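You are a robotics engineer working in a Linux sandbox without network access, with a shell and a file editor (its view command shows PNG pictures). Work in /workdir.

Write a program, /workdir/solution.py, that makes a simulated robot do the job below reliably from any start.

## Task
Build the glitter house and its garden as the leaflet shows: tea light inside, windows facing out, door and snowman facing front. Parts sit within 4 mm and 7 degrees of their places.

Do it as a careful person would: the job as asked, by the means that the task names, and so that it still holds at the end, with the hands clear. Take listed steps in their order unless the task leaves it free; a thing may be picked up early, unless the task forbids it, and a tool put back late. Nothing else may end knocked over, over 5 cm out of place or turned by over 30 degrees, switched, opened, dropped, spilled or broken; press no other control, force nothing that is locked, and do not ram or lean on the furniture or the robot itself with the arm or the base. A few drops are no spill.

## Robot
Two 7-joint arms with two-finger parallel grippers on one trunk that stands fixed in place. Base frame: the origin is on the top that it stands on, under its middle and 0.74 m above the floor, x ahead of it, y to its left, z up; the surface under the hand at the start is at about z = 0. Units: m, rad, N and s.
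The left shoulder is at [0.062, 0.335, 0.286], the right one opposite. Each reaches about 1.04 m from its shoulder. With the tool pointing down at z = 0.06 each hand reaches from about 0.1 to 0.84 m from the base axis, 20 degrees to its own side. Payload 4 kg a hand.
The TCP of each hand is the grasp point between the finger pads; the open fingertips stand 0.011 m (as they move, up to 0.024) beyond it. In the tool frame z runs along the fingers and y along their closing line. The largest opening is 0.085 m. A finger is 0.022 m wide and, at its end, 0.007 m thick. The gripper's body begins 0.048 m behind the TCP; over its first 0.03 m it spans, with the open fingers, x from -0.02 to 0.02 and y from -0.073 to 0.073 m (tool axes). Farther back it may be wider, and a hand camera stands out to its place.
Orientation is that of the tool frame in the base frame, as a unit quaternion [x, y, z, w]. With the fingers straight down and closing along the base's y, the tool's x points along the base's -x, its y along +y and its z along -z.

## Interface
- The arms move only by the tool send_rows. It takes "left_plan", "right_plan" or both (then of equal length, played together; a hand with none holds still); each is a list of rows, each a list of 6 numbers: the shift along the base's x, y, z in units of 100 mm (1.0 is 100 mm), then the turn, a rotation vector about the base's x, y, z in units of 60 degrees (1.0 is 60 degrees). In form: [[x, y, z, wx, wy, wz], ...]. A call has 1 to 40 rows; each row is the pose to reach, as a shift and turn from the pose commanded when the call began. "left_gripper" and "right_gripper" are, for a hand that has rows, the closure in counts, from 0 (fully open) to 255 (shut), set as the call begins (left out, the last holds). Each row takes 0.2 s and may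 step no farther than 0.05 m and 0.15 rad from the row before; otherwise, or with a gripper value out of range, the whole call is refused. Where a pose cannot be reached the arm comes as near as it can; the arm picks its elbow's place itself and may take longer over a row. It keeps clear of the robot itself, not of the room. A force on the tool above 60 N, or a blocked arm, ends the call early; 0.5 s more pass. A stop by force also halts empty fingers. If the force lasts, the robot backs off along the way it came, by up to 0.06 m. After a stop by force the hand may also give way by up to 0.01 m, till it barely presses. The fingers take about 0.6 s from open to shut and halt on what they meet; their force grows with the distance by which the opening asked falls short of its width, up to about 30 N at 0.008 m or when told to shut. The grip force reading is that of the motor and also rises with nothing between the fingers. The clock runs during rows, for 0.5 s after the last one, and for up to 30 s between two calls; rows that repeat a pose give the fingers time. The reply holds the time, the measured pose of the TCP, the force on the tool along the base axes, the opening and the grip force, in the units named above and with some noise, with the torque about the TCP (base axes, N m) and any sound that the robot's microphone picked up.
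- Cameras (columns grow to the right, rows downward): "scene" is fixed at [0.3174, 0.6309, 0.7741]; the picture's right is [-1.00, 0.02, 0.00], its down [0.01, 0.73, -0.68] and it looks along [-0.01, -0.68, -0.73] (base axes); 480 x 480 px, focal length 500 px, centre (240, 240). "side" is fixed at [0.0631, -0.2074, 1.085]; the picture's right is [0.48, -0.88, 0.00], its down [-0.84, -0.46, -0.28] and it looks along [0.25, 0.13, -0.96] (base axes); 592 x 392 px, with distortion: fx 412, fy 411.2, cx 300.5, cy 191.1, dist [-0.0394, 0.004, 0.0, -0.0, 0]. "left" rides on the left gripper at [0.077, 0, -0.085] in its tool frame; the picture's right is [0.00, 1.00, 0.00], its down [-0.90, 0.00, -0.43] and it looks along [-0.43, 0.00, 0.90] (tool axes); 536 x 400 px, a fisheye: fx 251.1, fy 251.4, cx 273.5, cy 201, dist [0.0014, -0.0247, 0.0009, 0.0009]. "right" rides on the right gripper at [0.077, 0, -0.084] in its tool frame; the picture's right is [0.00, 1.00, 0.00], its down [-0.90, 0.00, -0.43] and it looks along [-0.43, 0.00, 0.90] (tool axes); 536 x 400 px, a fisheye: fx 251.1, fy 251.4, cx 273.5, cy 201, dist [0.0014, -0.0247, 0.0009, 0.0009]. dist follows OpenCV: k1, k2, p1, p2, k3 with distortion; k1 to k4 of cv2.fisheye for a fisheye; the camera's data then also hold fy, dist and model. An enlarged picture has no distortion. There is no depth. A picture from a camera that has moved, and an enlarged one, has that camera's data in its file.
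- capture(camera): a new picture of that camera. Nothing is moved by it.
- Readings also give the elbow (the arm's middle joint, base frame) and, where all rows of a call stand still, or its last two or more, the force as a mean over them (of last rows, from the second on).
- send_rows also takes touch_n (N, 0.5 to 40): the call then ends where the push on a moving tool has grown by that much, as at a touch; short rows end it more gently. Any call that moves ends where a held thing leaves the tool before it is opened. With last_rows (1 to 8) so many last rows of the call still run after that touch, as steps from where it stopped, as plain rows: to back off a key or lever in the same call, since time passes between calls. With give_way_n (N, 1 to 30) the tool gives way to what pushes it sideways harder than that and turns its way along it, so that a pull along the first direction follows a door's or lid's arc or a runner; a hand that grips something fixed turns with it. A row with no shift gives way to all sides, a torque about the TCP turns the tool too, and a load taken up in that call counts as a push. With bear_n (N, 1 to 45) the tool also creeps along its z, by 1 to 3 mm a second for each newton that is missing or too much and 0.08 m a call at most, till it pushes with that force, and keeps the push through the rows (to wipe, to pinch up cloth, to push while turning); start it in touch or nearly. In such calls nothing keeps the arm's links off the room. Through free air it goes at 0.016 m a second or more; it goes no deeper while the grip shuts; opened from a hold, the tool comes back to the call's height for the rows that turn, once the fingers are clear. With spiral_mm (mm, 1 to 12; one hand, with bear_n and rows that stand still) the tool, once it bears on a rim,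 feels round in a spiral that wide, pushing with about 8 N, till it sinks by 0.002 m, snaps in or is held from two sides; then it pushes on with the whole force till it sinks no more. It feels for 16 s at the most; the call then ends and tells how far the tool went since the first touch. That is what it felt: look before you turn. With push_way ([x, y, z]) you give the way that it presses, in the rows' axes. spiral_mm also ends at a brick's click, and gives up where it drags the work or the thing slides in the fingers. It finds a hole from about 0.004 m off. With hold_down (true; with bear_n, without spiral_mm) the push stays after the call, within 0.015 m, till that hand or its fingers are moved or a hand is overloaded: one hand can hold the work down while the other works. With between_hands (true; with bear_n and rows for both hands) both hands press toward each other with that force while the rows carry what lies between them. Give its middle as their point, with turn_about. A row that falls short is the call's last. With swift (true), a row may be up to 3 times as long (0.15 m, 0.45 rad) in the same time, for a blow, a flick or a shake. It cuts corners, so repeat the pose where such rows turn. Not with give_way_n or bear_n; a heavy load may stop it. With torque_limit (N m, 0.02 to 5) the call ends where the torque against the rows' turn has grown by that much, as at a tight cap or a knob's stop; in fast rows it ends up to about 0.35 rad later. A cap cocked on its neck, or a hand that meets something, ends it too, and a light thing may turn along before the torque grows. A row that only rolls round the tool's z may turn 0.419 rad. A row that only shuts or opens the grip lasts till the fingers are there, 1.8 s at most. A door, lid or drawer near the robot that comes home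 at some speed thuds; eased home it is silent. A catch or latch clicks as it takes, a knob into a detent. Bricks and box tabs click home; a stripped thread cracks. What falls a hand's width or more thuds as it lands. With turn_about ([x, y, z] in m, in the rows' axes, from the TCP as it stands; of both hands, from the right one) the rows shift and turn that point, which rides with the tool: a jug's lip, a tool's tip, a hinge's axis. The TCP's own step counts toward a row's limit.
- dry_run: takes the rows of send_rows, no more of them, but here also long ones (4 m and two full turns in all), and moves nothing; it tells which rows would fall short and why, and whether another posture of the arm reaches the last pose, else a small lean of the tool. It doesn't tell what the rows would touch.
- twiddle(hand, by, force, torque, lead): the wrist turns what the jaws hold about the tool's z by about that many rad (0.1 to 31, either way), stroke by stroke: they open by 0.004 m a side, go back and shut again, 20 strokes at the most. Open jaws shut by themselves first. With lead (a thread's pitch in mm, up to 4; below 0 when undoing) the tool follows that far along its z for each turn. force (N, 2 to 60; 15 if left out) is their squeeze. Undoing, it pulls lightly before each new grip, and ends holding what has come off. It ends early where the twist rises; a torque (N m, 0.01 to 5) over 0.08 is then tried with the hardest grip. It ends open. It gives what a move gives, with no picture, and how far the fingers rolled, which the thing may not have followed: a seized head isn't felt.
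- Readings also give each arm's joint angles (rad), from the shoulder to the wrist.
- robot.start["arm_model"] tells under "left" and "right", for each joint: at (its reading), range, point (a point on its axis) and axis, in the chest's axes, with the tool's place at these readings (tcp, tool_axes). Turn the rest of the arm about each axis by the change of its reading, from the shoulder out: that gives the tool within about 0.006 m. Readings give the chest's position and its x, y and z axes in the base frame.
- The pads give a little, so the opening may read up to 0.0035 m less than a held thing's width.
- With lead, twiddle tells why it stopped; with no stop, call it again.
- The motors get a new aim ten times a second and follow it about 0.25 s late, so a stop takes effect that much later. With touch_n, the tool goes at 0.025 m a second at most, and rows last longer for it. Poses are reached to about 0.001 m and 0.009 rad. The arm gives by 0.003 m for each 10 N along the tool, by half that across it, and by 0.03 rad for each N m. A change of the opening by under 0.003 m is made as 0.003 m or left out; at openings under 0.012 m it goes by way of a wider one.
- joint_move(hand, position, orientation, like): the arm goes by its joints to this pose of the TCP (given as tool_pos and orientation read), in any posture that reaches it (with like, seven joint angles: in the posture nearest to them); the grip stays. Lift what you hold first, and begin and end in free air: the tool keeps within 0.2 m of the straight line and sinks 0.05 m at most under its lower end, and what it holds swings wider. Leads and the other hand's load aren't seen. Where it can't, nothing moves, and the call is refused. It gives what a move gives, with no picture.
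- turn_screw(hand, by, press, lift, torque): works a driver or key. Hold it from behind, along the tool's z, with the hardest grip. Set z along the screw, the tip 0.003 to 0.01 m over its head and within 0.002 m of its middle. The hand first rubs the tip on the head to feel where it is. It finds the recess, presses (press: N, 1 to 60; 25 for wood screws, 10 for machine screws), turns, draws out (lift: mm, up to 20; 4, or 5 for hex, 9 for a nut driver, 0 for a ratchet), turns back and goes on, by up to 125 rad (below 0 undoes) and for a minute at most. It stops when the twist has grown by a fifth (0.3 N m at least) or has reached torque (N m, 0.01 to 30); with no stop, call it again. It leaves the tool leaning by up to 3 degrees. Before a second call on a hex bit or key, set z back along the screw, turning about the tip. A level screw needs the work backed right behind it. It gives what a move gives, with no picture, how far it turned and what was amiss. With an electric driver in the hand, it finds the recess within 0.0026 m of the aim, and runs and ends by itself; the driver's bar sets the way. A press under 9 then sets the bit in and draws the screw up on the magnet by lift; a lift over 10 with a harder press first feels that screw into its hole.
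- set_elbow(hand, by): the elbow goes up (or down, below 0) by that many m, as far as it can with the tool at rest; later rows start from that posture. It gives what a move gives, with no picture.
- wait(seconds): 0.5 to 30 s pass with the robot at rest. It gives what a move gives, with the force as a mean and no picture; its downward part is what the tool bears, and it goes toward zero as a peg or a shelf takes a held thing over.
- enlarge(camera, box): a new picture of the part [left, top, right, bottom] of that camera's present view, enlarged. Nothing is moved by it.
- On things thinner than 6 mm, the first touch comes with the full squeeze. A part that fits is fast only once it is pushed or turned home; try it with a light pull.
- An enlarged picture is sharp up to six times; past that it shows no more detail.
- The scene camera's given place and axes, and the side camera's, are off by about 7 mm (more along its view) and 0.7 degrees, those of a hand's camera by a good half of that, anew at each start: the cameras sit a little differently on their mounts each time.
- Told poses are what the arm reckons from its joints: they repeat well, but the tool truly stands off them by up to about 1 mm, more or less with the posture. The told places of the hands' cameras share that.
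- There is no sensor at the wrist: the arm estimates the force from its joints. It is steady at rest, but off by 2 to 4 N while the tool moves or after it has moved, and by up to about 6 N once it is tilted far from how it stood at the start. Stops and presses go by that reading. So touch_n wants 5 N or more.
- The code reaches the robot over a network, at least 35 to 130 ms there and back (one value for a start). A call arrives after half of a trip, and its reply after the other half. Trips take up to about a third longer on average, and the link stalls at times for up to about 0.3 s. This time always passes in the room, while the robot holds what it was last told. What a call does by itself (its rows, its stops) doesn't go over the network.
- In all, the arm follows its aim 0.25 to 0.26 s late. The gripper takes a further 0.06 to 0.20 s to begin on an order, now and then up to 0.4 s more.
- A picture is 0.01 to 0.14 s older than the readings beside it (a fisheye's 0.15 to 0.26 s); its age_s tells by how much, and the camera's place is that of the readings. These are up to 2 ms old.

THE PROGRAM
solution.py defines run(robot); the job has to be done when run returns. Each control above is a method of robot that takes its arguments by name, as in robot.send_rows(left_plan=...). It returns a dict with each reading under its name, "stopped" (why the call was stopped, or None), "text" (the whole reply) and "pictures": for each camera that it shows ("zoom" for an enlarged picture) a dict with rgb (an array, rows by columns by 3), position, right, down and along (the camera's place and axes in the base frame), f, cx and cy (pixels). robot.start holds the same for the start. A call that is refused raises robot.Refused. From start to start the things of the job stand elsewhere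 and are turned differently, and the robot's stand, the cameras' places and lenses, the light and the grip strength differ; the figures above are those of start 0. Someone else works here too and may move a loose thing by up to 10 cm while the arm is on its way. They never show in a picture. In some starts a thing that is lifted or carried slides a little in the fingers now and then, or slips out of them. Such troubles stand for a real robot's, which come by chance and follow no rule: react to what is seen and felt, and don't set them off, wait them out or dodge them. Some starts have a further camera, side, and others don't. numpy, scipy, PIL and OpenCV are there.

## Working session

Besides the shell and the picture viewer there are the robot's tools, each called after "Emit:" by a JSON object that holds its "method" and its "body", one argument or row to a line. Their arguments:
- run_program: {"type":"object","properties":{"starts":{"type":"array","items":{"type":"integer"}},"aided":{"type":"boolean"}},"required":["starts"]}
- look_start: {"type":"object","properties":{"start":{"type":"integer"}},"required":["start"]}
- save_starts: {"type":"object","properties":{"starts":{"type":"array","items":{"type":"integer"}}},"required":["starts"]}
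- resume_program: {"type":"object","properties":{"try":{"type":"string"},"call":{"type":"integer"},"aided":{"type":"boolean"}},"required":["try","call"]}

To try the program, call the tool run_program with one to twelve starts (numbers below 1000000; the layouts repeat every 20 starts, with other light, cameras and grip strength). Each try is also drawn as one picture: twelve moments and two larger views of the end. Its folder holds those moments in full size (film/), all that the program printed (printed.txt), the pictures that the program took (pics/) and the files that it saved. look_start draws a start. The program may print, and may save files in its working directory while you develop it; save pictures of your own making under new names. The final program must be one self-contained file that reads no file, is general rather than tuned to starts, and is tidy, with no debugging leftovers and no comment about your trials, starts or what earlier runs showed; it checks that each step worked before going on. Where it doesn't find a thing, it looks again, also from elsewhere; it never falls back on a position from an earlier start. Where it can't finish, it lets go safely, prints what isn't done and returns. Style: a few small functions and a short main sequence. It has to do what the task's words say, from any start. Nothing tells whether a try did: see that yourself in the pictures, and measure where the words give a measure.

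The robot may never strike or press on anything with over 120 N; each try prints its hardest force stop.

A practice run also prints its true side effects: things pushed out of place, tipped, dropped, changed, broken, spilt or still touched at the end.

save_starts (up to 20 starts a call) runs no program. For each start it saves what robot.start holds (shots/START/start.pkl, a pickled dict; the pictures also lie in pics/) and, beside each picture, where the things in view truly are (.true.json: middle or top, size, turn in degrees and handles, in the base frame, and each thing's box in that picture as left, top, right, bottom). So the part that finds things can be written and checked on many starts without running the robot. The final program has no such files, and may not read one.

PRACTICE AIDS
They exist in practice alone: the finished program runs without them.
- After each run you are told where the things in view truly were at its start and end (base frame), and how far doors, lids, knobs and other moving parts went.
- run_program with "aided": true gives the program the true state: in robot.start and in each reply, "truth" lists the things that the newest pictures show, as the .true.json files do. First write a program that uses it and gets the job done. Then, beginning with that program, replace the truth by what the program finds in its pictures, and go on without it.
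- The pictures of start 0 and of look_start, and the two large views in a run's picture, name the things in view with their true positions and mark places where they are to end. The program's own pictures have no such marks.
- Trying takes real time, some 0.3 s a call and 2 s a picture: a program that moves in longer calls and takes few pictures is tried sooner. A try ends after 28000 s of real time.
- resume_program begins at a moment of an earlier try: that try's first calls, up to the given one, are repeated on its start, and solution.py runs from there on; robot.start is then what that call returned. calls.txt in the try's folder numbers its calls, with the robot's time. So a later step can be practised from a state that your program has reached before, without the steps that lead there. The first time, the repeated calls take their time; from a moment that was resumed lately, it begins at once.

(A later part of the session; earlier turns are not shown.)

```bash
cd /workdir && cat src/c_vision.py src/d_robot.py
```

```text
# ---------------------------------------------------------------- seeing

# For each colour: log(R/G) and log(B/G) under white light, their spreads, and the range of its brightness against the base's.
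COLOURS = np.float32([
    (0.04, -0.05, 0.09, 0.12, 0.36, 9),     # white
    (0.09, -0.10, 0.14, 0.14, 0.30, 9),     # cream
    (0.22, -0.19, 0.21, 0.11, 0.20, 9),     # beige
    (1.10, -0.08, 0.47, 0.22, 0.05, 9),     # red
    (0.55, -0.20, 0.17, 0.13, 0.05, 0.6),   # brick
    (-0.27, -0.58, 0.36, 0.25, 0.03, 9),    # green
    (-0.42, -0.18, 0.32, 0.16, 0.03, 9),    # teal
    (0.05, -0.04, 0.14, 0.17, 0.01, 0.42),  # black
    (0.27, -0.70, 0.16, 0.25, 0.30, 9),     # amber
    (0.39, -0.55, 0.17, 0.17, 0.05, 0.42),  # brown
    (0.24, -0.36, 0.12, 0.16, 0.15, 9),     # wood
    (0.34, -0.40, 0.12, 0.17, 0.05, 9),     # rack
    (0.01, 0.00, 0.12, 0.13, 0.01, 0.60),   # slot
    (0.07, -0.06, 0.16, 0.20, 0.01, 9),     # robot
    (0.19, -0.30, 0.10, 0.15, 0.05, 9),     # unknown, mostly the table
])


def likeness(rgb, colour):
    """How well white-balanced pixels fit a colour, from 0 to 1."""
    u, v, u_spread, v_spread, darkest, brightest = np.moveaxis(COLOURS[colour], -1, 0)
    r, g, b = np.moveaxis(np.log(rgb + 0.03), -1, 0)
    light = np.log(rgb @ np.float32([1, 1, 1]) / 3 + 1e-3)
    beyond = np.maximum(0, np.maximum(np.log(darkest) - light, light - np.log(brightest)))
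    return np.exp(-0.5 * (((r - g - u) / u_spread) ** 2 + ((b - g - v) / v_spread) ** 2) ** 2 - 0.5 * (beyond / 0.15) ** 2)


class View:
    """An enlarged picture, the pose of its camera (in the axes of the hand) and the robot's parts that may show in it."""

    def __init__(self, picture, arm, robot_parts):
        self.told = frame(np.array(picture["position"]) * 1000, arm.T[:3, :3])
        self.axes = arm.T[:3, :3].T @ camera_axes(picture)
        self.T, self.arm, self.robot_parts = self.told @ arm.correction, arm, robot_parts
        self.raw, self.f, self.centre = picture["rgb"], picture["f"], np.array([picture["cx"], picture["cy"]])
        self.size = np.array(self.raw.shape[1::-1])

    def rgb(self, blur):
        return cv2.GaussianBlur(self.raw.astype(np.float32), (0, 0), blur) / np.float32(self.arm.white)

    def project(self, points):
        local = (points - self.T[:3, 3]) @ (self.T[:3, :3] @ self.axes)
        return local[..., :2] / np.maximum(local[..., 2:], 1e-3) * self.f + self.centre

    def rays(self, pixels):
        return unit(np.column_stack([(pixels - self.centre) / self.f, np.ones(len(pixels))]) @ (self.T[:3, :3] @ self.axes).T)

    def shows(self, pixels, border=0):
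        return ((pixels >= border) & (pixels <= self.size - 1 - border)).all(-1)

    def scale(self, point):
        """Pixels to a mm at a point."""
        return self.f / norm(point - self.T[:3, 3])


def camera_axes(picture):
    return Rotation.from_matrix(np.column_stack([picture[k] for k in ("right", "down", "along")])).as_matrix()


def visible_edges(view, thing, scene, most):
    """Points on the thing's edges that should show in the view, their normals in the picture, and the colours on both sides."""
    eye, rows = view.T[:3, 3], thing.shape.edges
    to_eye = moved(inv(thing.T), eye) - rows[:, :3]
    first, second = (np.sum(rows[:, k:k + 3] * to_eye, axis=1) > 0 for k in (6, 9))
    rows = rows[(first != second) | (first & (np.sum(rows[:, 6:9] * rows[:, 9:], axis=1) < 0.7))]
    rows = rows[view.shows(view.project(moved(thing.T, rows[:, :3])), 6)]
    rows = rows[np.random.default_rng(0).permutation(len(rows))[:most]]
    points = moved(thing.T, rows[:, :3])
    pixels = view.project(points)
    normals = unit(view.project(moved(thing.T, rows[:, :3] + 0.1 * rows[:, 3:6])) - pixels)[:, ::-1] * (1, -1)
    rays = view.rays(np.vstack([pixels, pixels - 1.5 * normals, pixels + 1.5 * normals]))
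    reach, colour, facing = (np.split(a, 3) for a in cast(eye, rays, [*scene, *view.robot_parts]))
    distance = norm(points - eye, axis=1)
    apart = np.abs(np.minimum(reach[1], 1e4) - np.minimum(reach[2], 1e4)) > 8
    keep = (reach[0] > distance - 0.8) & ((colour[1] != colour[2]) | (np.sum(facing[1] * facing[2], axis=1) < 0.7) | apart)
    for side in (1, 2):
        keep &= (colour[side] != ROBOT) | (reach[side] > distance + 5)
    return rows[keep, :3], pixels[keep], normals[keep], colour[1][keep], colour[2][keep]


def match_edges(view, thing, scene, window, most=500):
    """Looks up to window mm across each visible edge for the step in the picture that fits its colours."""
    points, pixels, normals, before, after = visible_edges(view, thing, scene, most)
    if not len(points):
        return points, pixels, normals, np.zeros(0)
    span = max(2.0, window * view.scale(thing.middle()))
    step = max(0.5, span / 24)
    side = int(np.ceil(max(2.5, 2 * step) / step))
    offsets = np.arange(-np.ceil(span / step) - side, np.ceil(span / step) + side + 1) * step
    grid = (pixels[:, None] + normals[:, None] * offsets[:, None]).astype(np.float32)
    profile = cv2.remap(view.rgb(max(0.9, step)), grid[..., 0], grid[..., 1], cv2.INTER_CUBIC, borderMode=cv2.BORDER_REPLICATE)
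    profile = np.maximum(profile, 0)
    slope = norm(np.gradient(profile, axis=1), axis=2)
    a, b = profile[:, :-2 * side], profile[:, 2 * side:]
    contrast = norm(a - b, axis=2) / (norm(a + b, axis=2) / 2 + 0.1)
    fits = np.ones_like(contrast)
    for here, own, other in ((a, before, after), (b, after, before)):
        fits *= np.where((own >= ROBOT)[:, None], 1 - 0.6 * likeness(here, other[:, None]), 0.25 + 0.75 * likeness(here, own[:, None]))
    left, mid, right = slope[:, side - 1:-side - 1], slope[:, side:-side], slope[:, side + 1:1 - side]
    quality = contrast / (contrast + 0.12) * fits * ((mid >= left) & (mid > right))
    best = (quality * np.exp(-0.5 * (offsets[side:-side] / span) ** 2)).argmax(1)
    k = np.arange(len(points)), best
    fine = (right[k] - left[k]) / np.maximum(2 * (2 * mid[k] - left[k] - right[k]), 1e-9)
    found = offsets[side + best] + np.clip(fine, -0.5, 0.5) * step
    return points, pixels + normals * found[:, None], normals, quality[k]


def refine(views, free, scene, windows=(5, 2.5, 1.2, 0.6), loose=()):
    """Moves things, and loose cameras, till the edges of the models lie on those of the pictures.

    free: pairs of a thing and how far it may be off along and about its own axes; loose: the same for groups of views.
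    Returns for each thing the share of its edges that were found where the model has them.
    """
    groups = [([thing], spread) for thing, spread in free] + list(loose)
    starts = [[member.T for member in members] for members, _ in groups]
    spread = np.concatenate([s for _, s in groups]).astype(float)
    active, x = np.flatnonzero(spread), np.zeros(len(spread))
    scene = list(scene) + [thing for thing, _ in free if thing not in scene]

    def misfit(x):
        for k, (members, _) in enumerate(groups):
            change = nudge(x[6 * k:6 * k + 6])
            for member, start in zip(members, starts[k]):
                member.T = start @ change
        return np.concatenate([np.sum((v.project(moved(t.T, p)) - m) * n, axis=1) for v, t, (p, m, n, _) in matches])

    for window in (*windows, windows[-1]):
        matches = [(v, t, match_edges(v, t, scene, window)) for v in views for t, _ in free]
        quality = np.concatenate([m[3] for _, _, m in matches])
        scale = np.concatenate([np.full(len(m[3]), v.scale(t.middle())) for v, t, m in matches])
        error = misfit(x)
        jacobian = np.column_stack([(misfit(x + 1e-3 * np.eye(len(x))[k]) - error) / 1e-3 for k in active])
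        step = np.zeros(len(active))
        for share in (1, 0.5, 0.35, 0.25, 0.25):
            tolerance = np.maximum(0.5, share * window * scale)
            weight = quality / (1 + ((error + jacobian @ step) / tolerance) ** 2) ** 2 / (tolerance + 1.5) ** 2
            step = -np.linalg.solve(jacobian.T * weight @ jacobian + np.diag(spread[active] ** -2),
                                    jacobian.T @ (weight * error) + x[active] / spread[active] ** 2)
        x[active] += step
        error = misfit(x)
    found = (np.abs(error) < np.maximum(1.0, 0.45 * scale)) & (quality > 0.1)
    owner = np.concatenate([np.full(len(m[3]), [t for t, _ in free].index(t)) for _, t, m in matches])
    return [found[owner == k].sum() / (np.sum(owner == k) + 8) for k in range(len(free))]


class Evidence:
    """Tells how much better a thing at some pose would explain the colours in the views than the rest of the scene does."""

    def __init__(self, thing, views, scene):
        members = [thing] + [t for t in scene if t.rides_on(thing)]
        self.others = [t for t in scene if t not in members]
        places = [np.eye(4) if t is thing else t.pose_on(thing) for t in members]
        rows = np.vstack([np.column_stack([moved(T, t.shape.faces[:, :3]), t.shape.faces[:, 3:] @ T[:3, :3].T, t.shape.colours,
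                                           np.full(len(t.shape.faces), t.shape.spacing ** 2)]) for t, T in zip(members, places)])
        often = np.sqrt(np.bincount(rows[:, 6].astype(int), rows[:, 7]))[rows[:, 6].astype(int)] / rows[:, 7]
        often[rows[:, 6] == RACK] *= 3
        rows = rows[np.random.default_rng(0).choice(len(rows), 1000, p=1 / often / np.sum(1 / often))]
        self.points, self.normals = rows[:, :3].astype(np.float32), rows[:, 3:6].astype(np.float32)
        self.size = norm(self.points, axis=1).max()
        self.palette, self.colours = np.unique(rows[:, 6].astype(int), return_inverse=True)
        self.maps = [(view, *self.study(view)) for view in views]

    def study(self, view):
        width, height = view.size // 4
        pixels = np.mgrid[:height, :width][::-1].reshape(2, -1).T * 4 + 1.5
        reach, colour, _ = cast(view.T[:3, 3], view.rays(pixels), self.others + view.robot_parts)
        colour = cv2.resize(colour.reshape(height, width).astype(np.uint8), view.size.tolist(), interpolation=cv2.INTER_NEAREST)
        rgb = view.rgb(0.7)
        known = np.maximum(*(likeness(rgb, spread(colour, np.ones((5, 5)))) for spread in (cv2.erode, cv2.dilate)))
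        own = np.array([likeness(rgb, c) for c in self.palette])
        return reach.reshape(height, width), own - np.maximum(known, 0.5 * (1 - own))

    def weigh(self, poses, count=1000):
        """For each pose: the evidence summed over the views, and the most that it could be."""
        R, origin = poses[:, :3, :3].astype(np.float32), poses[:, None, :3, 3].astype(np.float32)
        points, normals = self.points[:count] @ R.transpose(0, 2, 1) + origin, self.normals[:count] @ R.transpose(0, 2, 1)
        total, most = np.zeros((2, len(poses)))
        for view, reach, gain in self.maps:
            near = np.flatnonzero(view.shows(view.project(poses[:, :3, 3]), -self.size * view.scale(poses[:, :3, 3].mean(0)) - 40))
            pixels = view.project(points[near])
            n, m = np.nonzero(view.shows(pixels, 1))
            (u, v), n = (pixels[n, m].T + 0.5).astype(int), near[n]
            to_eye = view.T[:3, 3] - points[n, m]
            distance = norm(to_eye, axis=1)
            area = np.maximum(0, np.sum(normals[n, m] * to_eye, axis=1) / distance) * (distance < reach[v // 4, u // 4] + 2) / count
            total += np.bincount(n, area * gain[self.colours[m], v, u], len(poses))
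            most += np.bincount(n, area, len(poses))
        return total, most + 0.03

    def score(self, poses, count=1000):
        total, most = self.weigh(poses, count)
        return total / np.sqrt(most + 0.3)

    def agreement(self, T):
        return np.divide(*self.weigh(T[None]))[0]


def set_down(shape, rotations, places, scene):
    """Poses that put the shape's middle over the places, resting on the table or on a board."""
    poses = np.tile(np.eye(4), (len(places), 1, 1))
    poses[:, :3, :3], poses[:, :2, 3] = rotations, places - (rotations @ shape.middle)[:, :2]
    points = shape.outline @ rotations.transpose(0, 2, 1) + poses[:, None, :3, 3]
    floor = np.zeros(points.shape[:2])
    for board in (t for t in scene if t.name in BOARDS):
        size = board.shape.solids[0].corners.max(0)
        floor[(np.abs(moved(inv(board.T), points)[..., :2]) < size[:2] - 3).all(-1)] = size[2]
    poses[:, 2, 3] = (floor - points[..., 2]).max(1)
    return poses


def varied_best(poses, scores, shape, count):
    """Indices of the best poses, with no more than a few of them alike in place and attitude."""
    order = np.argsort(-scores)
    cells = np.round(np.column_stack([(poses[:, :2, :3] @ shape.middle + poses[:, :2, 3]) / 60, poses[:, 2, 2] * 1.4]))
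    taken = Counter()
    ranks = [taken.update([cell]) or taken[cell] for cell in map(tuple, cells[order])]
    return order[np.argsort(np.array(ranks) > 3 + count / 15, kind="stable")[:count]]


def search(thing, evidence, low, high):
    """The poses that fit the evidence best, with the thing's middle between the corners low and high."""
    rng, shape, standing = np.random.default_rng(0), thing.shape, thing.rests is None
    below = [] if standing else evidence.others

    def attitudes(n):
        yaws, spins = rng.uniform(-1, 1, (2, n))
        tilts, rolls = np.zeros((2, n)) if standing else np.array(thing.rests)[rng.integers(len(thing.rests), size=n)].T
        return Rotation.from_euler("ZXZ", np.column_stack([yaws * (40 if standing else 180) - 90, tilts, spins * rolls]), True).as_matrix()

    places = rng.uniform(low, high, (int(np.clip(np.prod(np.subtract(high, low)), 4000, 24000)), 2))
    poses = set_down(shape, attitudes(len(places)), places, below)
    scores = evidence.score(poses, 30 + 30 * standing)
    for parents, children, step, count in ((300, 12, 1, 60), (100, 25, 0.7, 100), (50, 30, 0.5, 150), (24, 30, 0.35, 200),
                                           (16, 30, 0.2, 300), (12, 30, 0.12, 400), (12, 30, 0.06, 400)):
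        poses = np.repeat(poses[varied_best(poses, scores, shape, parents)], children, axis=0)
        vary = (np.arange(len(poses)) % children > 0)[:, None] * step
        turns = rng.normal(size=(len(poses), 3)) * vary * ((0, 0, 9) if standing else (8, 8, 25))
        rotations = Rotation.from_rotvec(turns, degrees=True).as_matrix() @ poses[:, :3, :3]
        anew = rng.random(len(poses)) < vary[:, 0] - 0.4
        rotations[anew] = attitudes(anew.sum())
        places = (poses[:, :2, :3] @ shape.middle + poses[:, :2, 3]) + rng.normal(size=(len(poses), 2)) * vary * (4 + shape.radius / 8)
        poses = set_down(shape, rotations, np.clip(places, low, high), below)
        scores = evidence.score(poses, count * (1 + standing))
        best = scores.reshape(-1, children).argmax(1) + np.arange(0, len(poses), children)
        poses, scores = poses[best], scores[best]
    return poses[np.argsort(-scores)]


def balance_white(arm, views, base=None):
    """Takes a camera's white from the base's top or, while that is unknown, from the coolest of its bright pixels."""
    pixels, samples = np.mgrid[:530:6, :530:6].reshape(2, -1).T, []
    for view in views:
        shown = pixels
        if base:
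            _, colour, normal = cast(view.T[:3, 3], view.rays(pixels), [base, *view.robot_parts])
            shown = pixels[(colour == WHITE) & (normal[:, 2] > 0.9)]
        samples.append(view.raw[shown[:, 1], shown[:, 0]].astype(float))
    samples = np.vstack(samples)
    if not base:
        samples = samples[samples.min(1) >= np.percentile(samples.min(1), 90)]
        samples = samples[samples[:, 2] / samples[:, 0] >= np.median(samples[:, 2] / samples[:, 0])]
    arm.white = np.median(samples, axis=0)


# ---------------------------------------------------------------- the robot

DOWN = pose(pitch=180)
UPPER_ARM, FOREARM, WRIST, OPEN = 420.0, 314.0, 310.0, 85.6


@lru_cache(None)
def hand_shape(gap):
    inner, tip, knuckle = gap / 2, fingertip(gap), 62 + gap * 0.155

    def level(z, half_width, y0, y1):
        return box((-half_width, half_width), (y0, y1), (z,))

    finger = [np.vstack([level(tip, 11, inner, inner + 7), level(tip - 6.5, 11.5, inner, inner + 12.5),
                         level(tip - 39, 12.5, inner, inner + 12.5)]),
              np.vstack([level(tip - 39, 19, inner + 1, inner + 18), level(tip - 46, 19, inner, inner + 31), level(-60, 19, 5, 25)]),
              np.vstack([level(tip - 46, 14, inner + 10, inner + 31), level(gap * 0.3 - 60, 14, knuckle - 15, knuckle),
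                         level(-92, 14, 20, knuckle), level(-110, 14, 20, 40)])]
    body = [np.vstack([level(-48, 19, -20, 20), level(-97, 32, -38, 38)]), lathe([(39, -97), (39, -135), (47, -160), (47, -350)], 12),
            box((-56, -30), (-16, 16), (-121, -82)), box((30, 88), (-15, 15), (-125, -89)), box((30, 82), (-46, 46), (-172, -133))]
    return Shape([(ROBOT, p) for p in finger + [f * (1, -1, 1) for f in finger] + body], 14)


@lru_cache(None)
def trunk():
    columns = [lathe([(48, 0), (48, 200), (55, 290), (40, 345)], 16, (60, y)) for y in (-331, 331)]
    mast = [lathe([(45, 0), (45, 90)], 12), box((-130, 60), (-28, 28), (90, 135)), box((-130, 25), (-22, 22), (135, 700))]
    return [Thing("trunk", Shape([(ROBOT, p)], 5)) for p in columns + mast]


def tool_pose(x, y, z, yaw, pitch):
    """At yaw 0 the hand's camera looks away from the robot; pitch lifts its gaze."""
    return pose(x, y, z, yaw, -pitch) @ DOWN


class Arm:
    """One arm with its gripper and camera."""

    def __init__(self, robot, side):
        self.robot, self.side, self.sign = robot, side, 1 if side == "left" else -1
        self.shoulder = np.add(robot.start["chest position"], robot.start["arm_model"][side]["point"][1]) * 1000
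        self.read(robot.start)
        self.lens = robot.start["pictures"][side]
        self.mount = inv(self.T) @ frame(np.array(self.lens["position"]) * 1000, camera_axes(self.lens))
        self.correction, self.white = np.eye(4), np.full(3, 200.0)
        self.home = tool_pose(450, 400 * self.sign, 330, -90 * self.sign, 0)

    def read(self, reply):
        position, turn, gap, elbow = (np.array(reply[f"{self.side}_{k}"]) for k in ("tool_pos", "orientation", "finger_gap", "elbow"))
        self.T = frame(position * 1000, Rotation.from_quat(turn).as_matrix())
        self.gap, self.elbow = float(np.clip(gap * 1000, 0, OPEN)), elbow * 1000
        return reply["stopped"]

    def call(self, control, **arguments):
        try:
            return getattr(self.robot, control)(**arguments)
        except self.robot.Refused as refusal:
            raise Trouble(f"{control} was refused: {refusal}") from refusal

    def parts(self):
        wrist = moved(self.T, -WRIST * UP)
        links = Shape([(ROBOT, rod(wrist, self.elbow, 48)), (ROBOT, rod(self.elbow, self.shoulder, 55))], 30)
        return [Thing("hand", hand_shape(round(self.gap)), self.T), Thing("links", links)]

    def waypoint(self, T):
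        """Position, lean and yaw of a pose, and the twist of the wrist there. The yaw never wraps within the wrist's range."""
        lean = unit(np.cross(-UP, T[:3, 2]))[:2] * angle(-UP, T[:3, 2])
        x, y, _ = T[:3, 1] @ nudge(np.r_[0, 0, 0, lean, 0])[:3, :3]
        ahead, left, _ = moved(T, -WRIST * UP) - self.shoulder
        neutral = np.degrees(np.arctan2(left, ahead)) + 180
        twist = (np.degrees(np.arctan2(-x, y)) - neutral + 180) % 360 - 180
        return np.r_[T[:3, 3], lean, neutral + twist], twist

    def raised_elbow(self, T):
        to_wrist = moved(T, -WRIST * UP) - self.shoulder
        along = min(UPPER_ARM, (UPPER_ARM ** 2 - FOREARM ** 2 + to_wrist @ to_wrist) / (2 * norm(to_wrist)))
        up = unit(UP - unit(to_wrist) * unit(to_wrist)[2])
        return self.shoulder + unit(to_wrist) * along + up * np.sqrt(max(0, UPPER_ARM ** 2 - along ** 2))

    def strain(self, T):
        """How near a pose is to the limits of the arm, which lie at 1."""
        wrist = moved(T, -WRIST * UP)
        bend = angle(unit(wrist - self.raised_elbow(T)), T[:3, 2])
        return max(abs(self.waypoint(T)[1]) / 155, bend / 112, abs(norm(wrist - self.shoulder) - 485) / 222)

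    def effort(self, T):
        strain = self.strain(T)
        return (max(0, strain - 0.6) * 12) ** 2 + norm(T[:2, 3] - self.home[:2, 3]) / 150 if strain < 1 else np.inf

    def line(self, start, goal, step=46):
        """Poses from start (left out) to goal, a row apart."""
        a, b = self.waypoint(start)[0], self.waypoint(goal)[0]
        count = int(max(norm((b - a)[:3]) / step, (1.6 * norm((b - a)[3:5]) + abs(b - a)[5]) / 8.2)) + 1
        return [nudge(np.r_[w[:5], 0]) @ pose(yaw=w[5]) @ DOWN for w in np.linspace(a, b, count + 1)[1:]]

    def rows(self, poses):
        rows, turn = [], np.zeros(3)
        for T in poses:
            short = Rotation.from_matrix(T[:3, :3] @ self.T[:3, :3].T).as_rotvec()
            turn = min(short, short - 2 * np.pi * unit(short), key=lambda way: norm(way - turn))
            rows.append([*((T[:3, 3] - self.T[:3, 3]) / 100).tolist(), *(turn * 3 / np.pi).tolist()])
        return rows

    def reaches(self, poses):
        rows = self.rows(poses)[::-1][::len(poses) // 40 + 1][::-1]
        try:
            return "fall short" not in self.call("dry_run", **{f"{self.side}_plan": rows})["text"]
        except Trouble:
            return False

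    def follow(self, poses, gap=None, **options):
        """Moves through the poses and rests at the last. Returns why it stopped early, if it did."""
        poses = [*poses, poses[-1]]
        if gap is not None:
            options[f"{self.side}_gripper"] = int(np.clip(round(255 * (1 - gap / OPEN)), 0, 255))
        while poses:
            count = next((k for k, T in enumerate(poses) if k == 40 or turn_between(self.T, T) > 170), len(poses))
            stopped = self.read(self.call("send_rows", **{f"{self.side}_plan": self.rows(poses[:count])}, **options))
            if stopped:
                return stopped
            if norm(self.T[:3, 3] - poses[count - 1][:3, 3]) > 6 or turn_between(self.T, poses[count - 1]) > 4:
                return "the arm fell short"
            poses = poses[count:]
        return None

    def go(self, poses, gap=None):
        stopped = self.follow(poses, gap)
        if stopped:
            raise Trouble(stopped)

    def glide(self, goal, step=12):
        """Goes straight to a pose and takes out what it is left off by."""
        self.go(self.line(self.T, goal, step))
        if norm(self.T[:3, 3] - goal[:3, 3]) > 0.25 or turn_between(self.T, goal) > 0.15:
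            self.go([goal])

    def fingers(self, gap):
        self.go([self.T] * 3, gap)

    def reset_posture(self):
        self.read(self.call("joint_move", hand=self.side, position=(self.home[:3, 3] / 1000).tolist(),
                            orientation=Rotation.from_matrix(self.home[:3, :3]).as_quat().tolist(), like=[-0.17, 0.2, 0, 1.55, 0, 1.4, -1.4]))

    def camera(self):
        return self.T @ self.mount

    def picture(self, point, radius):
        """An enlarged picture of what lies within the radius of a point."""
        x, y, z = moved(inv(self.camera()), point)
        half = np.clip(np.arctan2(radius, norm((x, y, z))) * self.lens["f"] / np.sqrt(2), 16, 130)
        centre = unit(np.array([x, y])) * np.arctan2(np.hypot(x, y), z) * self.lens["f"] + (self.lens["cx"], self.lens["cy"])
        centre = np.clip(centre, half, np.array(self.lens["rgb"].shape[1::-1]) - half)
        return self.call("enlarge", camera=self.side, box=[int(v) for v in (*centre - half, *centre + half)])["pictures"]["zoom"]
```

```bash
cd /workdir && cat src/e_routes.py src/f_finding.py
```

```text
# ---------------------------------------------------------------- finding ways

CRUISE, MARGIN = 175.0, 20.0


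def best_first(options, *penalties):
    """The options, given as (cost, option), by rising cost; the slow penalties are added only where they matter."""
    queue = sorted((cost, k, 0, option) for k, (cost, option) in enumerate(options))
    while queue and queue[0][0] < np.inf:
        cost, k, stage, option = heapq.heappop(queue)
        if stage == len(penalties):
            yield option
        else:
            heapq.heappush(queue, (cost + penalties[stage](option), k, stage + 1, option))


class Hand:
    """An arm's hand at some opening, with what it holds (a shape and its pose in the hand), among obstacles."""

    def __init__(self, arm, gap, obstacles, load=None):
        self.arm, self.obstacles = arm, [(t.shape, inv(t.T)) for t in obstacles]
        self.bodies = [(hand_shape(round(gap)), np.eye(4))] + [load] * bool(load)

    def clearance(self, T, limit=MARGIN):
        limit = min(limit, self.lowest(T))
        for (body, local), (shape, back) in itertools.product(self.bodies, self.obstacles):
            there = back @ T @ local
            limit = body.distance(shape, inv(there), limit) if shape.radius < min(100, body.radius) else shape.distance(body, there, limit)
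        return limit

    def lowest(self, T):
        return min(moved(T @ local, body.outline)[:, 2].min() for body, local in self.bodies)

    def passes(self, poses, margin):
        return all(self.arm.strain(T) < 1.05 for T in poses) and all(self.clearance(T, margin) >= margin for T in poses)

    def ways_out(self, T):
        """Poses at cruising height that can be reached straight from T, without coming closer to anything."""
        rise, margin = CRUISE - self.lowest(T), min(8, self.clearance(T) - 0.7)
        if rise < 1:
            yield T
            return
        back = -T[:3, 2]
        for way in (back, UP, back + UP, *(2 * UP + pose(yaw=yaw)[:3, 0] for yaw in range(0, 360, 45))):
            goal = shifted(T, way / max(way[2], 0.4) * rise)
            if self.passes(self.arm.line(T, goal, 10), margin):
                yield goal

    def routes(self, start, goal):
        """Ways from start to goal: out of the tight place, across at cruising height, and in."""
        rng, line = np.random.default_rng(0), self.arm.line
        outs, ins = (list(itertools.islice(self.ways_out(T), 2)) for T in (start, goal))
        for attempt in range(40 * bool(outs and ins)):
            a, b = outs[attempt // 2 % len(outs)], ins[attempt % len(ins)]
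            across = line(a, b)
            if attempt >= 4:
                via = shifted(across[rng.integers(len(across))], rng.uniform((-60, -120, 0), (160, 120, 100)))
                across = line(a, via) + line(via, b)
            if self.passes(across, min(self.clearance(a), self.clearance(b)) - 1):
                yield line(start, a, 22) + across + line(b, goal, 22)


# ---------------------------------------------------------------- looking for things

TOUR = [(450, 400, 330, 270, 0), (330, 0, 250, 230, 0), (220, 30, 250, 140, 10), (330, 130, 250, 50, 0),
        (190, 200, 300, 35, 30), (330, 470, 300, 110, 0), (240, 330, 320, 190, 15)]
TABLE_TOP = (0, -620), (620, 620)


class Cell:
    """The two arms, and the things that they have found."""

    def __init__(self, robot):
        self.arms = [Arm(robot, "left"), Arm(robot, "right")]
        self.table = Thing("table", Shape([(UNKNOWN, box((-50, 800), (-900, 900), (-20, 0)))]))
        self.base = Thing("base", base_shape())
        self.racks = [Thing("wall rack", rack_shape(220, 222)), Thing("tree rack", rack_shape(215, 213))]
        self.parts = kit(self.base, *self.racks)
        self.scene = []

    def other(self, arm):
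        return self.arms[arm is self.arms[0]]

    def load(self, arm):
        return next((part for part in self.parts if part.carrier is arm), None)

    def obstacles(self, arm, *but):
        return [t for t in self.scene if t.carrier is not arm and t not in but] + trunk() + self.other(arm).parts()

    def hand(self, arm, gap=None):
        load = self.load(arm)
        return Hand(arm, gap or arm.gap, self.obstacles(arm), load and (load.shape, load.local))

    def travel(self, arm, goal, gap=None):
        """Takes a hand to a pose if there is a clear way, and tells whether there was."""
        route = next((r for r in itertools.islice(self.hand(arm, gap).routes(arm.T, goal), 3) if arm.reaches(r)), None)
        if route:
            arm.go(route, gap)
        return bool(route)

    def park(self, *arms):
        for arm in arms:
            if self.load(arm) is None and norm(arm.T - arm.home) > 2:
                if not self.travel(arm, arm.home):
                    arm.go(arm.line(arm.T, next(self.hand(arm).ways_out(shifted(arm.T, 5 * UP)), arm.T), 20))
                if norm(arm.T - arm.home) > 2 or norm(arm.elbow - arm.raised_elbow(arm.home)) > 70:
                    arm.reset_posture()

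    def view(self, arm, point, radius):
        return View(arm.picture(point, radius), arm, [p for a in self.arms for p in a.parts()] + trunk())

    def tour(self):
        """Wide views of the whole table."""
        views = []
        for arm in self.arms:
            self.park(self.other(arm))
            for x, y, z, yaw, pitch in TOUR * (self.load(arm) is None):
                if self.travel(arm, tool_pose(x, y * arm.sign, z, yaw * arm.sign, pitch)):
                    views.append(self.view(arm, moved(arm.camera(), np.array([0, -100, 300])), 400))
        return views

    def face(self, thing, arms, unlike=(), hidden_by=()):
        """Takes a free hand to where its camera sees most of a thing, from another side than the views unlike. Returns the arm."""
        middle, options = thing.middle(), []
        faces = thing.shape.faces[np.random.default_rng(0).choice(len(thing.shape.faces), 150)]
        points, normals = moved(thing.T, faces[:, :3]), faces[:, 3:] @ thing.T[:3, :3].T
        screens = [t for t in self.scene if t.name != thing.name and t.carrier not in self.arms] + [thing, *hidden_by, *trunk()]
        for azimuth, slope in itertools.product(range(0, 360, 20), (20, 38, 52, 63)):
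            toward = pose(yaw=azimuth, pitch=slope)[:3, 2]
            eye = middle + toward * (230 + thing.shape.radius)
            seen = np.mean(np.maximum(0, normals @ toward) * (cast(eye, unit(points - eye), screens)[0] > norm(points - eye, axis=1) - 1))
            alike = sum(max(0, 75 - angle(toward, unit(view.T[:3, 3] - middle))) for view in unlike)
            for arm, aside in itertools.product([a for a in arms if self.load(a) is None], (0, -25, 25)):
                T = tool_pose(*eye, azimuth + 180 + aside, slope - 37) @ frame(-arm.mount[:3, 3])
                way = norm((arm.waypoint(T)[0] - arm.waypoint(arm.T)[0]) / (50, 50, 50, 15, 15, 15))
                options.append((-40 * np.log(seen + 0.005) + alike + way + arm.effort(T) + abs(aside) / 5 + abs(slope - 42) / 4, (arm, T)))
        clear = best_first(options, lambda option: 0 if self.hand(option[0]).clearance(option[1], 25) >= 25 else np.inf)
        for arm, T in itertools.islice(clear, 25):
            self.park(self.other(arm))
            if self.travel(arm, T):
                return arm
        raise Trouble(f"no place to see the {thing.name} from")

    def look_round(self, thing, radius):
        views = []
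        for _ in range(2):
            views.append(self.view(self.face(thing, self.arms, views), thing.middle(), radius))
        return views

    def spot(self, thing, views, region=TABLE_TOP):
        """Puts a thing where it fits the views best, and tells how well that is."""
        self.scene += [t for t in (thing, *self.parts) if (t is thing or t.rides_on(thing)) and t not in self.scene]
        evidence = Evidence(thing, views, self.scene)
        thing.T = search(thing, evidence, *region)[0]
        return evidence.agreement(thing.T)

    def examine(self, thing):
        """Fits a thing closely to two fresh views. Returns them, and whether it was there."""
        views = self.look_round(thing, thing.shape.radius + 25)
        evidence, fits = Evidence(thing, views, self.scene), []
        for T in search(thing, evidence, thing.middle()[:2] - 25, thing.middle()[:2] + 25)[:4]:
            thing.T = T
            edges, = refine(views, [(thing, thing.freedom)], self.scene)
            fits.append((edges, evidence.agreement(thing.T), thing.T))
        edges, colours, thing.T = max(fits, key=lambda fit: fit[0] + fit[1])
        return views, edges > 0.4 and colours > 0.25

    def find(self, thing, views, region=TABLE_TOP):
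        """Looks closely at the likeliest places in the views till the thing is found."""
        for _ in range(3):
            self.spot(thing, views, region)
            closer, found = self.examine(thing)
            if found:
                return True
            views = views + closer
        return False

    def find_again(self, thing):
        near = thing.middle()[:2] - 130, thing.middle()[:2] + 130
        if not self.find(thing, self.look_round(thing, thing.shape.radius + 140), near) and not self.find(thing, self.tour()):
            raise Trouble(f"the {thing.name} is nowhere to be seen")

    def calibrate(self, views):
        """Finds the base, and by it each camera's white and its true place on the hand."""
        groups = [(arm, [view for view in views if view.arm is arm]) for arm in self.arms]
        for arm, own in groups:
            balance_white(arm, own)
        if self.spot(self.base, views) < 0.5:
            raise Trouble("the base is nowhere to be seen")
        for windows in ((12, 8, 4, 2), (2, 1, 0.6)):
            refine(views, [(self.base, (20, 20, 0, 0, 0, 5))], self.scene, windows, [(own, (6, 6, 8, 0.5, 0.5, 0.5)) for _, own in groups])
        for arm, own in groups:
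            balance_white(arm, own, self.base)
            arm.correction = inv(own[0].told) @ own[0].T

    def mark_surroundings(self, views):
        leaflet, tray = Thing("leaflet", leaflet_shape()), Thing("tray", tray_shape())
        for thing, region in ((leaflet, TABLE_TOP), (tray, ((0, -850), (620, 850)))):
            if self.spot(thing, views, region) < 0.25:
                self.scene.remove(thing)
            else:
                refine(views, [(thing, (30, 40, 0, 0, 0, 12))], self.scene, (40, 20, 10, 5))
        tray.shape = Shape([(UNKNOWN, box((-118, 118), (-122, 122), (0, 70)))], 10)
        self.scene.append(Thing("room wall", Shape([(CREAM, box((0, 50), (-900, 900), (0, 700)))]), pose(max(700, leaflet.T[0, 3] + 245))))

    def survey(self):
        for arm in self.arms:
            arm.go(arm.line(arm.T, shifted(arm.T, UP * (330 - arm.T[2, 3]))))
            arm.reset_posture()
        views = self.tour()
        self.calibrate(views)
        self.mark_surroundings(views)
        for rack in reversed(self.racks):
            if self.spot(rack, views) < 0.15:
                self.find_again(rack)
            refine(views, [(rack, rack.freedom)], self.scene, (8, 4, 2, 1))
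        loose = sorted((part for part in self.parts if part.carrier is None), key=lambda part: -part.shape.radius)
        for part in loose:
            self.spot(part, views)
        for part in loose:
            if not self.examine(part)[1] and not self.find(part, views):
                self.find_again(part)
```

```bash
cd /workdir && cat src/g_building.py dev/hook.py dev/build.py
```

```text
# ---------------------------------------------------------------- building

PLAY, BACK_OFF, LIFT = 12.0, 60.0, 22.0
Plan = namedtuple("Plan", "arm grip support seat")


class Builder(Cell):
    """Takes the parts to their seats."""

    def destinations(self, part):
        """The part's seats; after those, free places on the table, from which it can be gripped anew."""
        yield part.support, part.seats
        if part.spare_slots:
            yield self.racks[0], [slot @ pose(yaw=turn) for slot in part.spare_slots for turn in (0, 180)]
        if part.rests[0][0]:
            return
        others = [t for t in self.scene + trunk() if t is not part]
        spots = sorted(itertools.product(range(130, 500, 30), range(-240, 241, 40)), key=lambda spot: sum(spot * np.array([0.2, 0])) + 0.1 * abs(spot[1])
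                       - min(t.shape.distance(part.shape, inv(t.T) @ pose(*spot, 20), 90) for t in others))
        for tilt, _ in part.rests[:2]:
            turns = np.array([pose(yaw=yaw, roll=tilt) @ pose(yaw=90) @ inv(part.level()) for yaw in range(0, 360, 30)])[:, :3, :3]
            yield self.table, [T for spot in spots[:2] for T in set_down(part.shape, turns, np.tile(spot, (len(turns), 1)), [])]

    def room(self, arm, width, T, obstacles):
        """The hand's clearance in a grip at the pose T: open, and shut on the way straight up."""
        least, shut = Hand(arm, width + PLAY, obstacles).clearance(T, 8), Hand(arm, width, obstacles)
        for rise in range(0, 60, 12):
            least = shut.clearance(shifted(T, rise * UP), least) if least > 1 else 0
        return least

    def hover(self, plan, part, obstacles):
        """The least height over the seat at which the part is still clear of everything."""
        hand = Hand(plan.arm, plan.grip.width, obstacles, (part.shape, inv(plan.grip.T)))
        tight = (h for h in range(140, 0, -3) if hand.clearance(plan.support.T @ pose(z=h) @ plan.seat @ plan.grip.T, 5) < 5)
        return next(tight, 5) + 3

    def workable(self, plan, part, obstacles):
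        """Whether the arm has a clear way to the part, on to its seat and out again."""
        arm, grip, seat = plan.arm, plan.grip, plan.support.T @ plan.seat
        start, goal = part.T @ grip.T, seat @ grip.T
        over = plan.support.T @ pose(z=self.hover(plan, part, obstacles)) @ plan.seat @ grip.T
        there = next(Hand(arm, grip.width + PLAY, obstacles + [part]).routes(arm.T, start), None)
        across = there and next(Hand(arm, grip.width, obstacles, (part.shape, inv(grip.T))).routes(shifted(start, LIFT * UP), over), None)
        out = across and list(itertools.islice(Hand(arm, grip.width + PLAY, obstacles + [Thing("", part.shape, seat)]).ways_out(goal), 1))
        return out and arm.reaches(there + across + [goal] + out)

    def choose(self, part):
        """The arm, grip and seat with the most room and the least strain."""
        obstacles, rooms = {arm: self.obstacles(arm, part) for arm in self.arms}, {}

        def tightness(arm, width, T):
            key = arm, width, *np.round(T[:3] * (50, 50, 50, 1)).flat
            if key not in rooms:
                rooms[key] = self.room(arm, width, T, obstacles[arm])
            return 60 / rooms[key] - 60 / 8 if rooms[key] > 1 else np.inf

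        grips = [grip._replace(T=part.level() @ grip.T) for grip in part.grips]
        takes = [(grip.cost + arm.effort(part.T @ grip.T), arm, grip) for arm in self.arms for grip in grips]
        for support, seats in self.destinations(part):
            plans = [(cost + arm.effort(support.T @ seat @ grip.T) + 4 * k * (len(seats) < 5), Plan(arm, grip, support, seat))
                     for cost, arm, grip in takes if cost < np.inf for k, seat in enumerate(seats)]
            ranked = best_first(plans, lambda p: tightness(p.arm, p.grip.width, part.T @ p.grip.T),
                                lambda p: tightness(p.arm, p.grip.width, p.support.T @ p.seat @ p.grip.T))
            for plan in itertools.islice(ranked, 20):
                if self.workable(plan, part, obstacles[plan.arm]):
                    return plan
        raise Trouble(f"no way to grip the {part.name}")

    def pick(self, part, plan):
        arm, grip = plan.arm, plan.grip
        goal = part.T @ grip.T
        way = next(self.hand(arm, grip.width + PLAY).ways_out(goal))[:3, 3] - goal[:3, 3]
        if not self.travel(arm, shifted(goal, unit(way) * BACK_OFF), grip.width + PLAY):
            raise Trouble(f"no way to the {part.name}")
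        self.check(part, [self.view(arm, part.middle(), part.shape.radius + 25)])
        goal = part.T @ grip.T
        arm.go(arm.line(arm.T, shifted(goal, unit(way) * (BACK_OFF - 15))))
        arm.glide(goal, 10)
        arm.fingers(0)
        if abs(arm.gap - grip.width) > (1.6 if grip.width < 5 else 3.5):
            self.let_go(arm, grip.width + PLAY)
            raise Lost(part)
        part.put(arm.T @ inv(grip.T), arm)
        arm.go(arm.line(arm.T, shifted(arm.T, LIFT * UP), 6))

    def check(self, part, views):
        """Fits a part, and what carries it, to views; they have to be about where they were thought to be."""
        carrier = [(part.carrier, (2, 2, 0.5, 0, 0, 1))] if part.carrier else []
        free = carrier + [(part, np.multiply(part.freedom, 0.15 if carrier else 0.3))]
        if refine(views, free, self.scene, (4, 2, 1, 0.6))[-1] < 0.35:
            raise Lost(part)

    def measure(self, part, plan):
        """Fits the held part, the base and the part's support to what both hands see."""
        focus = (part.middle() + moved(plan.support.T @ plan.seat, part.shape.middle) + part.T[:3, 3]) / 3
        radius = part.shape.radius + norm(part.middle() - focus) + 25
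        views = [self.view(arm, focus, radius) for arm in (plan.arm, self.other(plan.arm))]
        free = [(self.base, (2, 2, 1, 0.1, 0.1, 1))] if plan.support is not self.table else []
        free += [(plan.support, (0.5, 0.5, 0.5, 2, 2, 0.5))] if isinstance(plan.support, Part) else []
        shares = refine(views, free + [(part, part.freedom)], self.scene, (6, 3, 1.5, 0.8, 0.6), [(views[1:], (1, 1, 1, 0.2, 0.2, 0.2))])
        if min(shares) < 0.3:
            raise Trouble(f"the {part.name} or its seat is not where it should be")

    def place(self, part, plan):
        arm, support, seat = plan.arm, plan.support, plan.seat

        def goal(height):
            return support.T @ pose(z=height) @ seat @ inv(part.local)

        height = self.hover(plan, part, self.obstacles(arm))
        if not self.travel(arm, goal(height)):
            raise Trouble(f"no way to the seat of the {part.name}")
        self.face(Thing(part.name, part.shape, support.T @ seat), [self.other(arm)],
                  hidden_by=[Thing("", hand_shape(round(arm.gap)), goal(h)) for h in (0, height)] + arm.parts()[1:])
        for _ in range(4):
            self.measure(part, plan)
            arm.glide(goal(height))
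            arm.follow(arm.line(arm.T, goal(-0.3), 3), touch_n=8)
            self.measure(part, plan)
            if part.offset(support, seat)[0] < 2.5:
                part.put(part.T, support if support is not self.table else None)
                return self.let_go(arm, plan.grip.width + PLAY)
            arm.glide(goal(height), 6)
        raise Trouble(f"the {part.name} does not go in")

    def let_go(self, arm, gap):
        arm.fingers(gap)
        out = next(self.hand(arm).ways_out(arm.T), shifted(arm.T, 100 * UP))
        arm.go(arm.line(arm.T, shifted(arm.T, unit(out[:3, 3] - arm.T[:3, 3]) * BACK_OFF), 12))

    def install(self, part):
        for _ in range(6):
            try:
                self.park(*self.arms)
                plan = self.choose(part)
                self.pick(part, plan)
                self.place(part, plan)
                refine([self.view(arm, part.middle(), part.shape.radius + 25) for arm in self.arms], [(part, part.freedom)], self.scene)
                if part.seated():
                    return
            except Lost as lost:
                self.find_again(lost.args[0])
        raise Trouble(f"the {part.name} could not be put in its place")


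def run(robot):
    builder = Builder(robot)
    try:
        builder.survey()
        for part in builder.parts:
            builder.install(part)
    except Trouble as trouble:
        print("Not done:", trouble)
    builder.park(*builder.arms)


# ---- development hook: logs only
import pickle, sys, time, traceback
LOG, SNAPS, STATE = open('log.txt', 'w'), [], {'t': 0, 'n': 0, 'truth': {}, 'cell': None}
NAMES = {'tea light': 'battery tea light', 'roof': 'house roof', 'base': 'snowy base', 'left wall': 'side wall', 'right wall': 'side wall', 'left fence': 'picket fence', 'right fence': 'picket fence'}
def note(*a): print(f"{STATE['n']:4d} {STATE['t']:6.1f}", *a, file=LOG, flush=True)
def v6(T): return np.round(np.r_[T[:3, 3], Rotation.from_matrix(T[:3, :3]).as_rotvec(degrees=True)], 1).tolist()
def true_off(t):
    name = NAMES.get(t.name, t.name.replace('left ', '').replace('right ', ''))
    c = [q for q in STATE['truth'] if q['name'] == name]
    if not c: return ''
    m = moved(t.T, t.shape.middle * ((0, 0, 1) if 'head' in name else 1)); q = min(c, key=lambda q: norm(np.array(q['centre']) * 1000 - m))
    return f"true{np.round(np.array(q['centre']) * 1000 - m, 1).tolist()} y{q['yaw']}/{np.degrees(np.arctan2(t.T[1, 0], t.T[0, 0])):.0f} t{q['tilt']}/{angle(t.T[:3, 2], UP):.1f}"
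_call = Arm.call
def call(self, control, **k):
    try: r = _call(self, control, **k)
    except Trouble as e: note('REFUSED', str(e)[:200]); raise
    STATE['n'] += 1; STATE['t'] = r.get('t', STATE['t'])
    if control == 'enlarge': STATE['truth'] = r.get('truth', {})
    if control == 'dry_run' and 'fall short' in r['text']: note('  dry:', r['text'][:170])
    if control in ('send_rows', 'joint_move'):
        s = self.side; snd = [l for l in r['text'].split('\n') if 'sound' in l or 'hear' in l]
        if r['stopped'] or snd or 'touch_n' in k or k.get(s + '_gripper') == 255 or control == 'joint_move':
            note(' ', control, s, 'gap', round(r[s + '_finger_gap'] * 1000, 1), 'F', r[s + '_force'], 'z', round(r[s + '_tool_pos'][2] * 1000, 1), r['stopped'] or '', snd or '')
    return r
Arm.call = call
def snap(label, views, free, scene, windows, loose):
    things = list(scene) + [t for t, _ in free if t not in scene]
    vs = [dict(jpg=cv2.imencode('.jpg', v.raw, [1, 96, cv2.IMWRITE_JPEG_SAMPLING_FACTOR, cv2.IMWRITE_JPEG_SAMPLING_FACTOR_444])[1], told=v.told, T=v.T, axes=v.axes, f=v.f, centre=v.centre, side=v.arm.side, white=v.arm.white, state=v.state) for v in views]
    SNAPS.append(dict(label=label, n=STATE['n'], views=vs, things=[(t.name, t.T, t.carrier.name if isinstance(t.carrier, Thing) else None) for t in things],
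                      free=[(t.name, s) for t, s in free], windows=windows, loose=[([views.index(v) for v in g], s) for g, s in loose]))
_view = Cell.view
def view(self, *a):
    v = _view(self, *a); v.state = [(b.T, b.gap, b.elbow) for b in self.arms]; STATE['cell'] = self; return v
Cell.view = view
_refine = refine
def refine(views, free, scene, windows=(5, 2.5, 1.2, 0.6), loose=()):
    label = sys._getframe(1).f_code.co_name; before = [t.T for t, _ in free]; cams = [g[0].T for g, _ in loose]
    new = not (SNAPS and STATE.get('last') is views)
    if new and (len(views) < 5 or label == 'calibrate'): snap(label, views, free, scene, windows, loose)
    STATE['last'] = views
    out = _refine(views, free, scene, windows, loose)
    note(f'  #{len(SNAPS) - 1}', label, ' | '.join(f"{t.name} {s:.2f} d{v6(inv(b) @ t.T)} {true_off(t) if t is free[-1][0] else ''}" for (t, _), b, s in zip(free, before, out)), *[f'cam{v6(inv(c) @ g[0].T)}' for c, (g, _) in zip(cams, loose)])
    return out
def logged(cls, name, text):
    old = getattr(cls, name)
    def new(self, *a, **k):
        try: r = old(self, *a, **k)
        except Trouble as e: note(name, 'RAISED', type(e).__name__, getattr(e.args[0], 'name', e.args[0])); raise
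        note(name, text(self, r, *a)); return r
    setattr(cls, name, new)
logged(Cell, 'spot', lambda s, r, t, *a: f'{t.name} {r:.2f} {v6(t.T)}')
logged(Cell, 'examine', lambda s, r, t: f'{t.name} {r[1]} col {Evidence(t, r[0], s.scene).agreement(t.T):.2f} {v6(t.T)} {true_off(t)}')
logged(Builder, 'choose', lambda s, p, t: f"{t.name} {p.arm.side} on {p.support.name} lean {angle((t.T @ p.grip.T)[:3, 2], -UP):.0f}/{angle((p.support.T @ p.seat @ p.grip.T)[:3, 2], -UP):.0f} grip {np.round(moved(p.grip.T, UP * (fingertip(p.grip.width) - 11))).tolist()}")
logged(Builder, 'pick', lambda s, r, t, p: t.name)
logged(Builder, 'place', lambda s, r, t, p: t.name)
logged(Builder, 'install', lambda s, r, t: f'{t.name} DONE off {np.round(min(t.offset(t.support, q) for q in t.seats), 1).tolist()}')
_run = run
def run(robot):
    t0 = time.time()
    try: _run(robot)
    except Exception: note(traceback.format_exc()); print(traceback.format_exc()[-400:])
    finally:
        pickle.dump(SNAPS, open('snaps.pkl', 'wb')); note('END real', round(time.time() - t0), 'cpu', round(time.process_time()))
import glob,sys
src=''.join(open(f).read() for f in sorted(glob.glob('/workdir/src/*.py')))
open('/workdir/dev/sol.py','w').write(src)
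extra=''.join(open(f).read() for f in sys.argv[2:])
if len(sys.argv)>1: open('/workdir/solution.py','w').write(src+extra)
```

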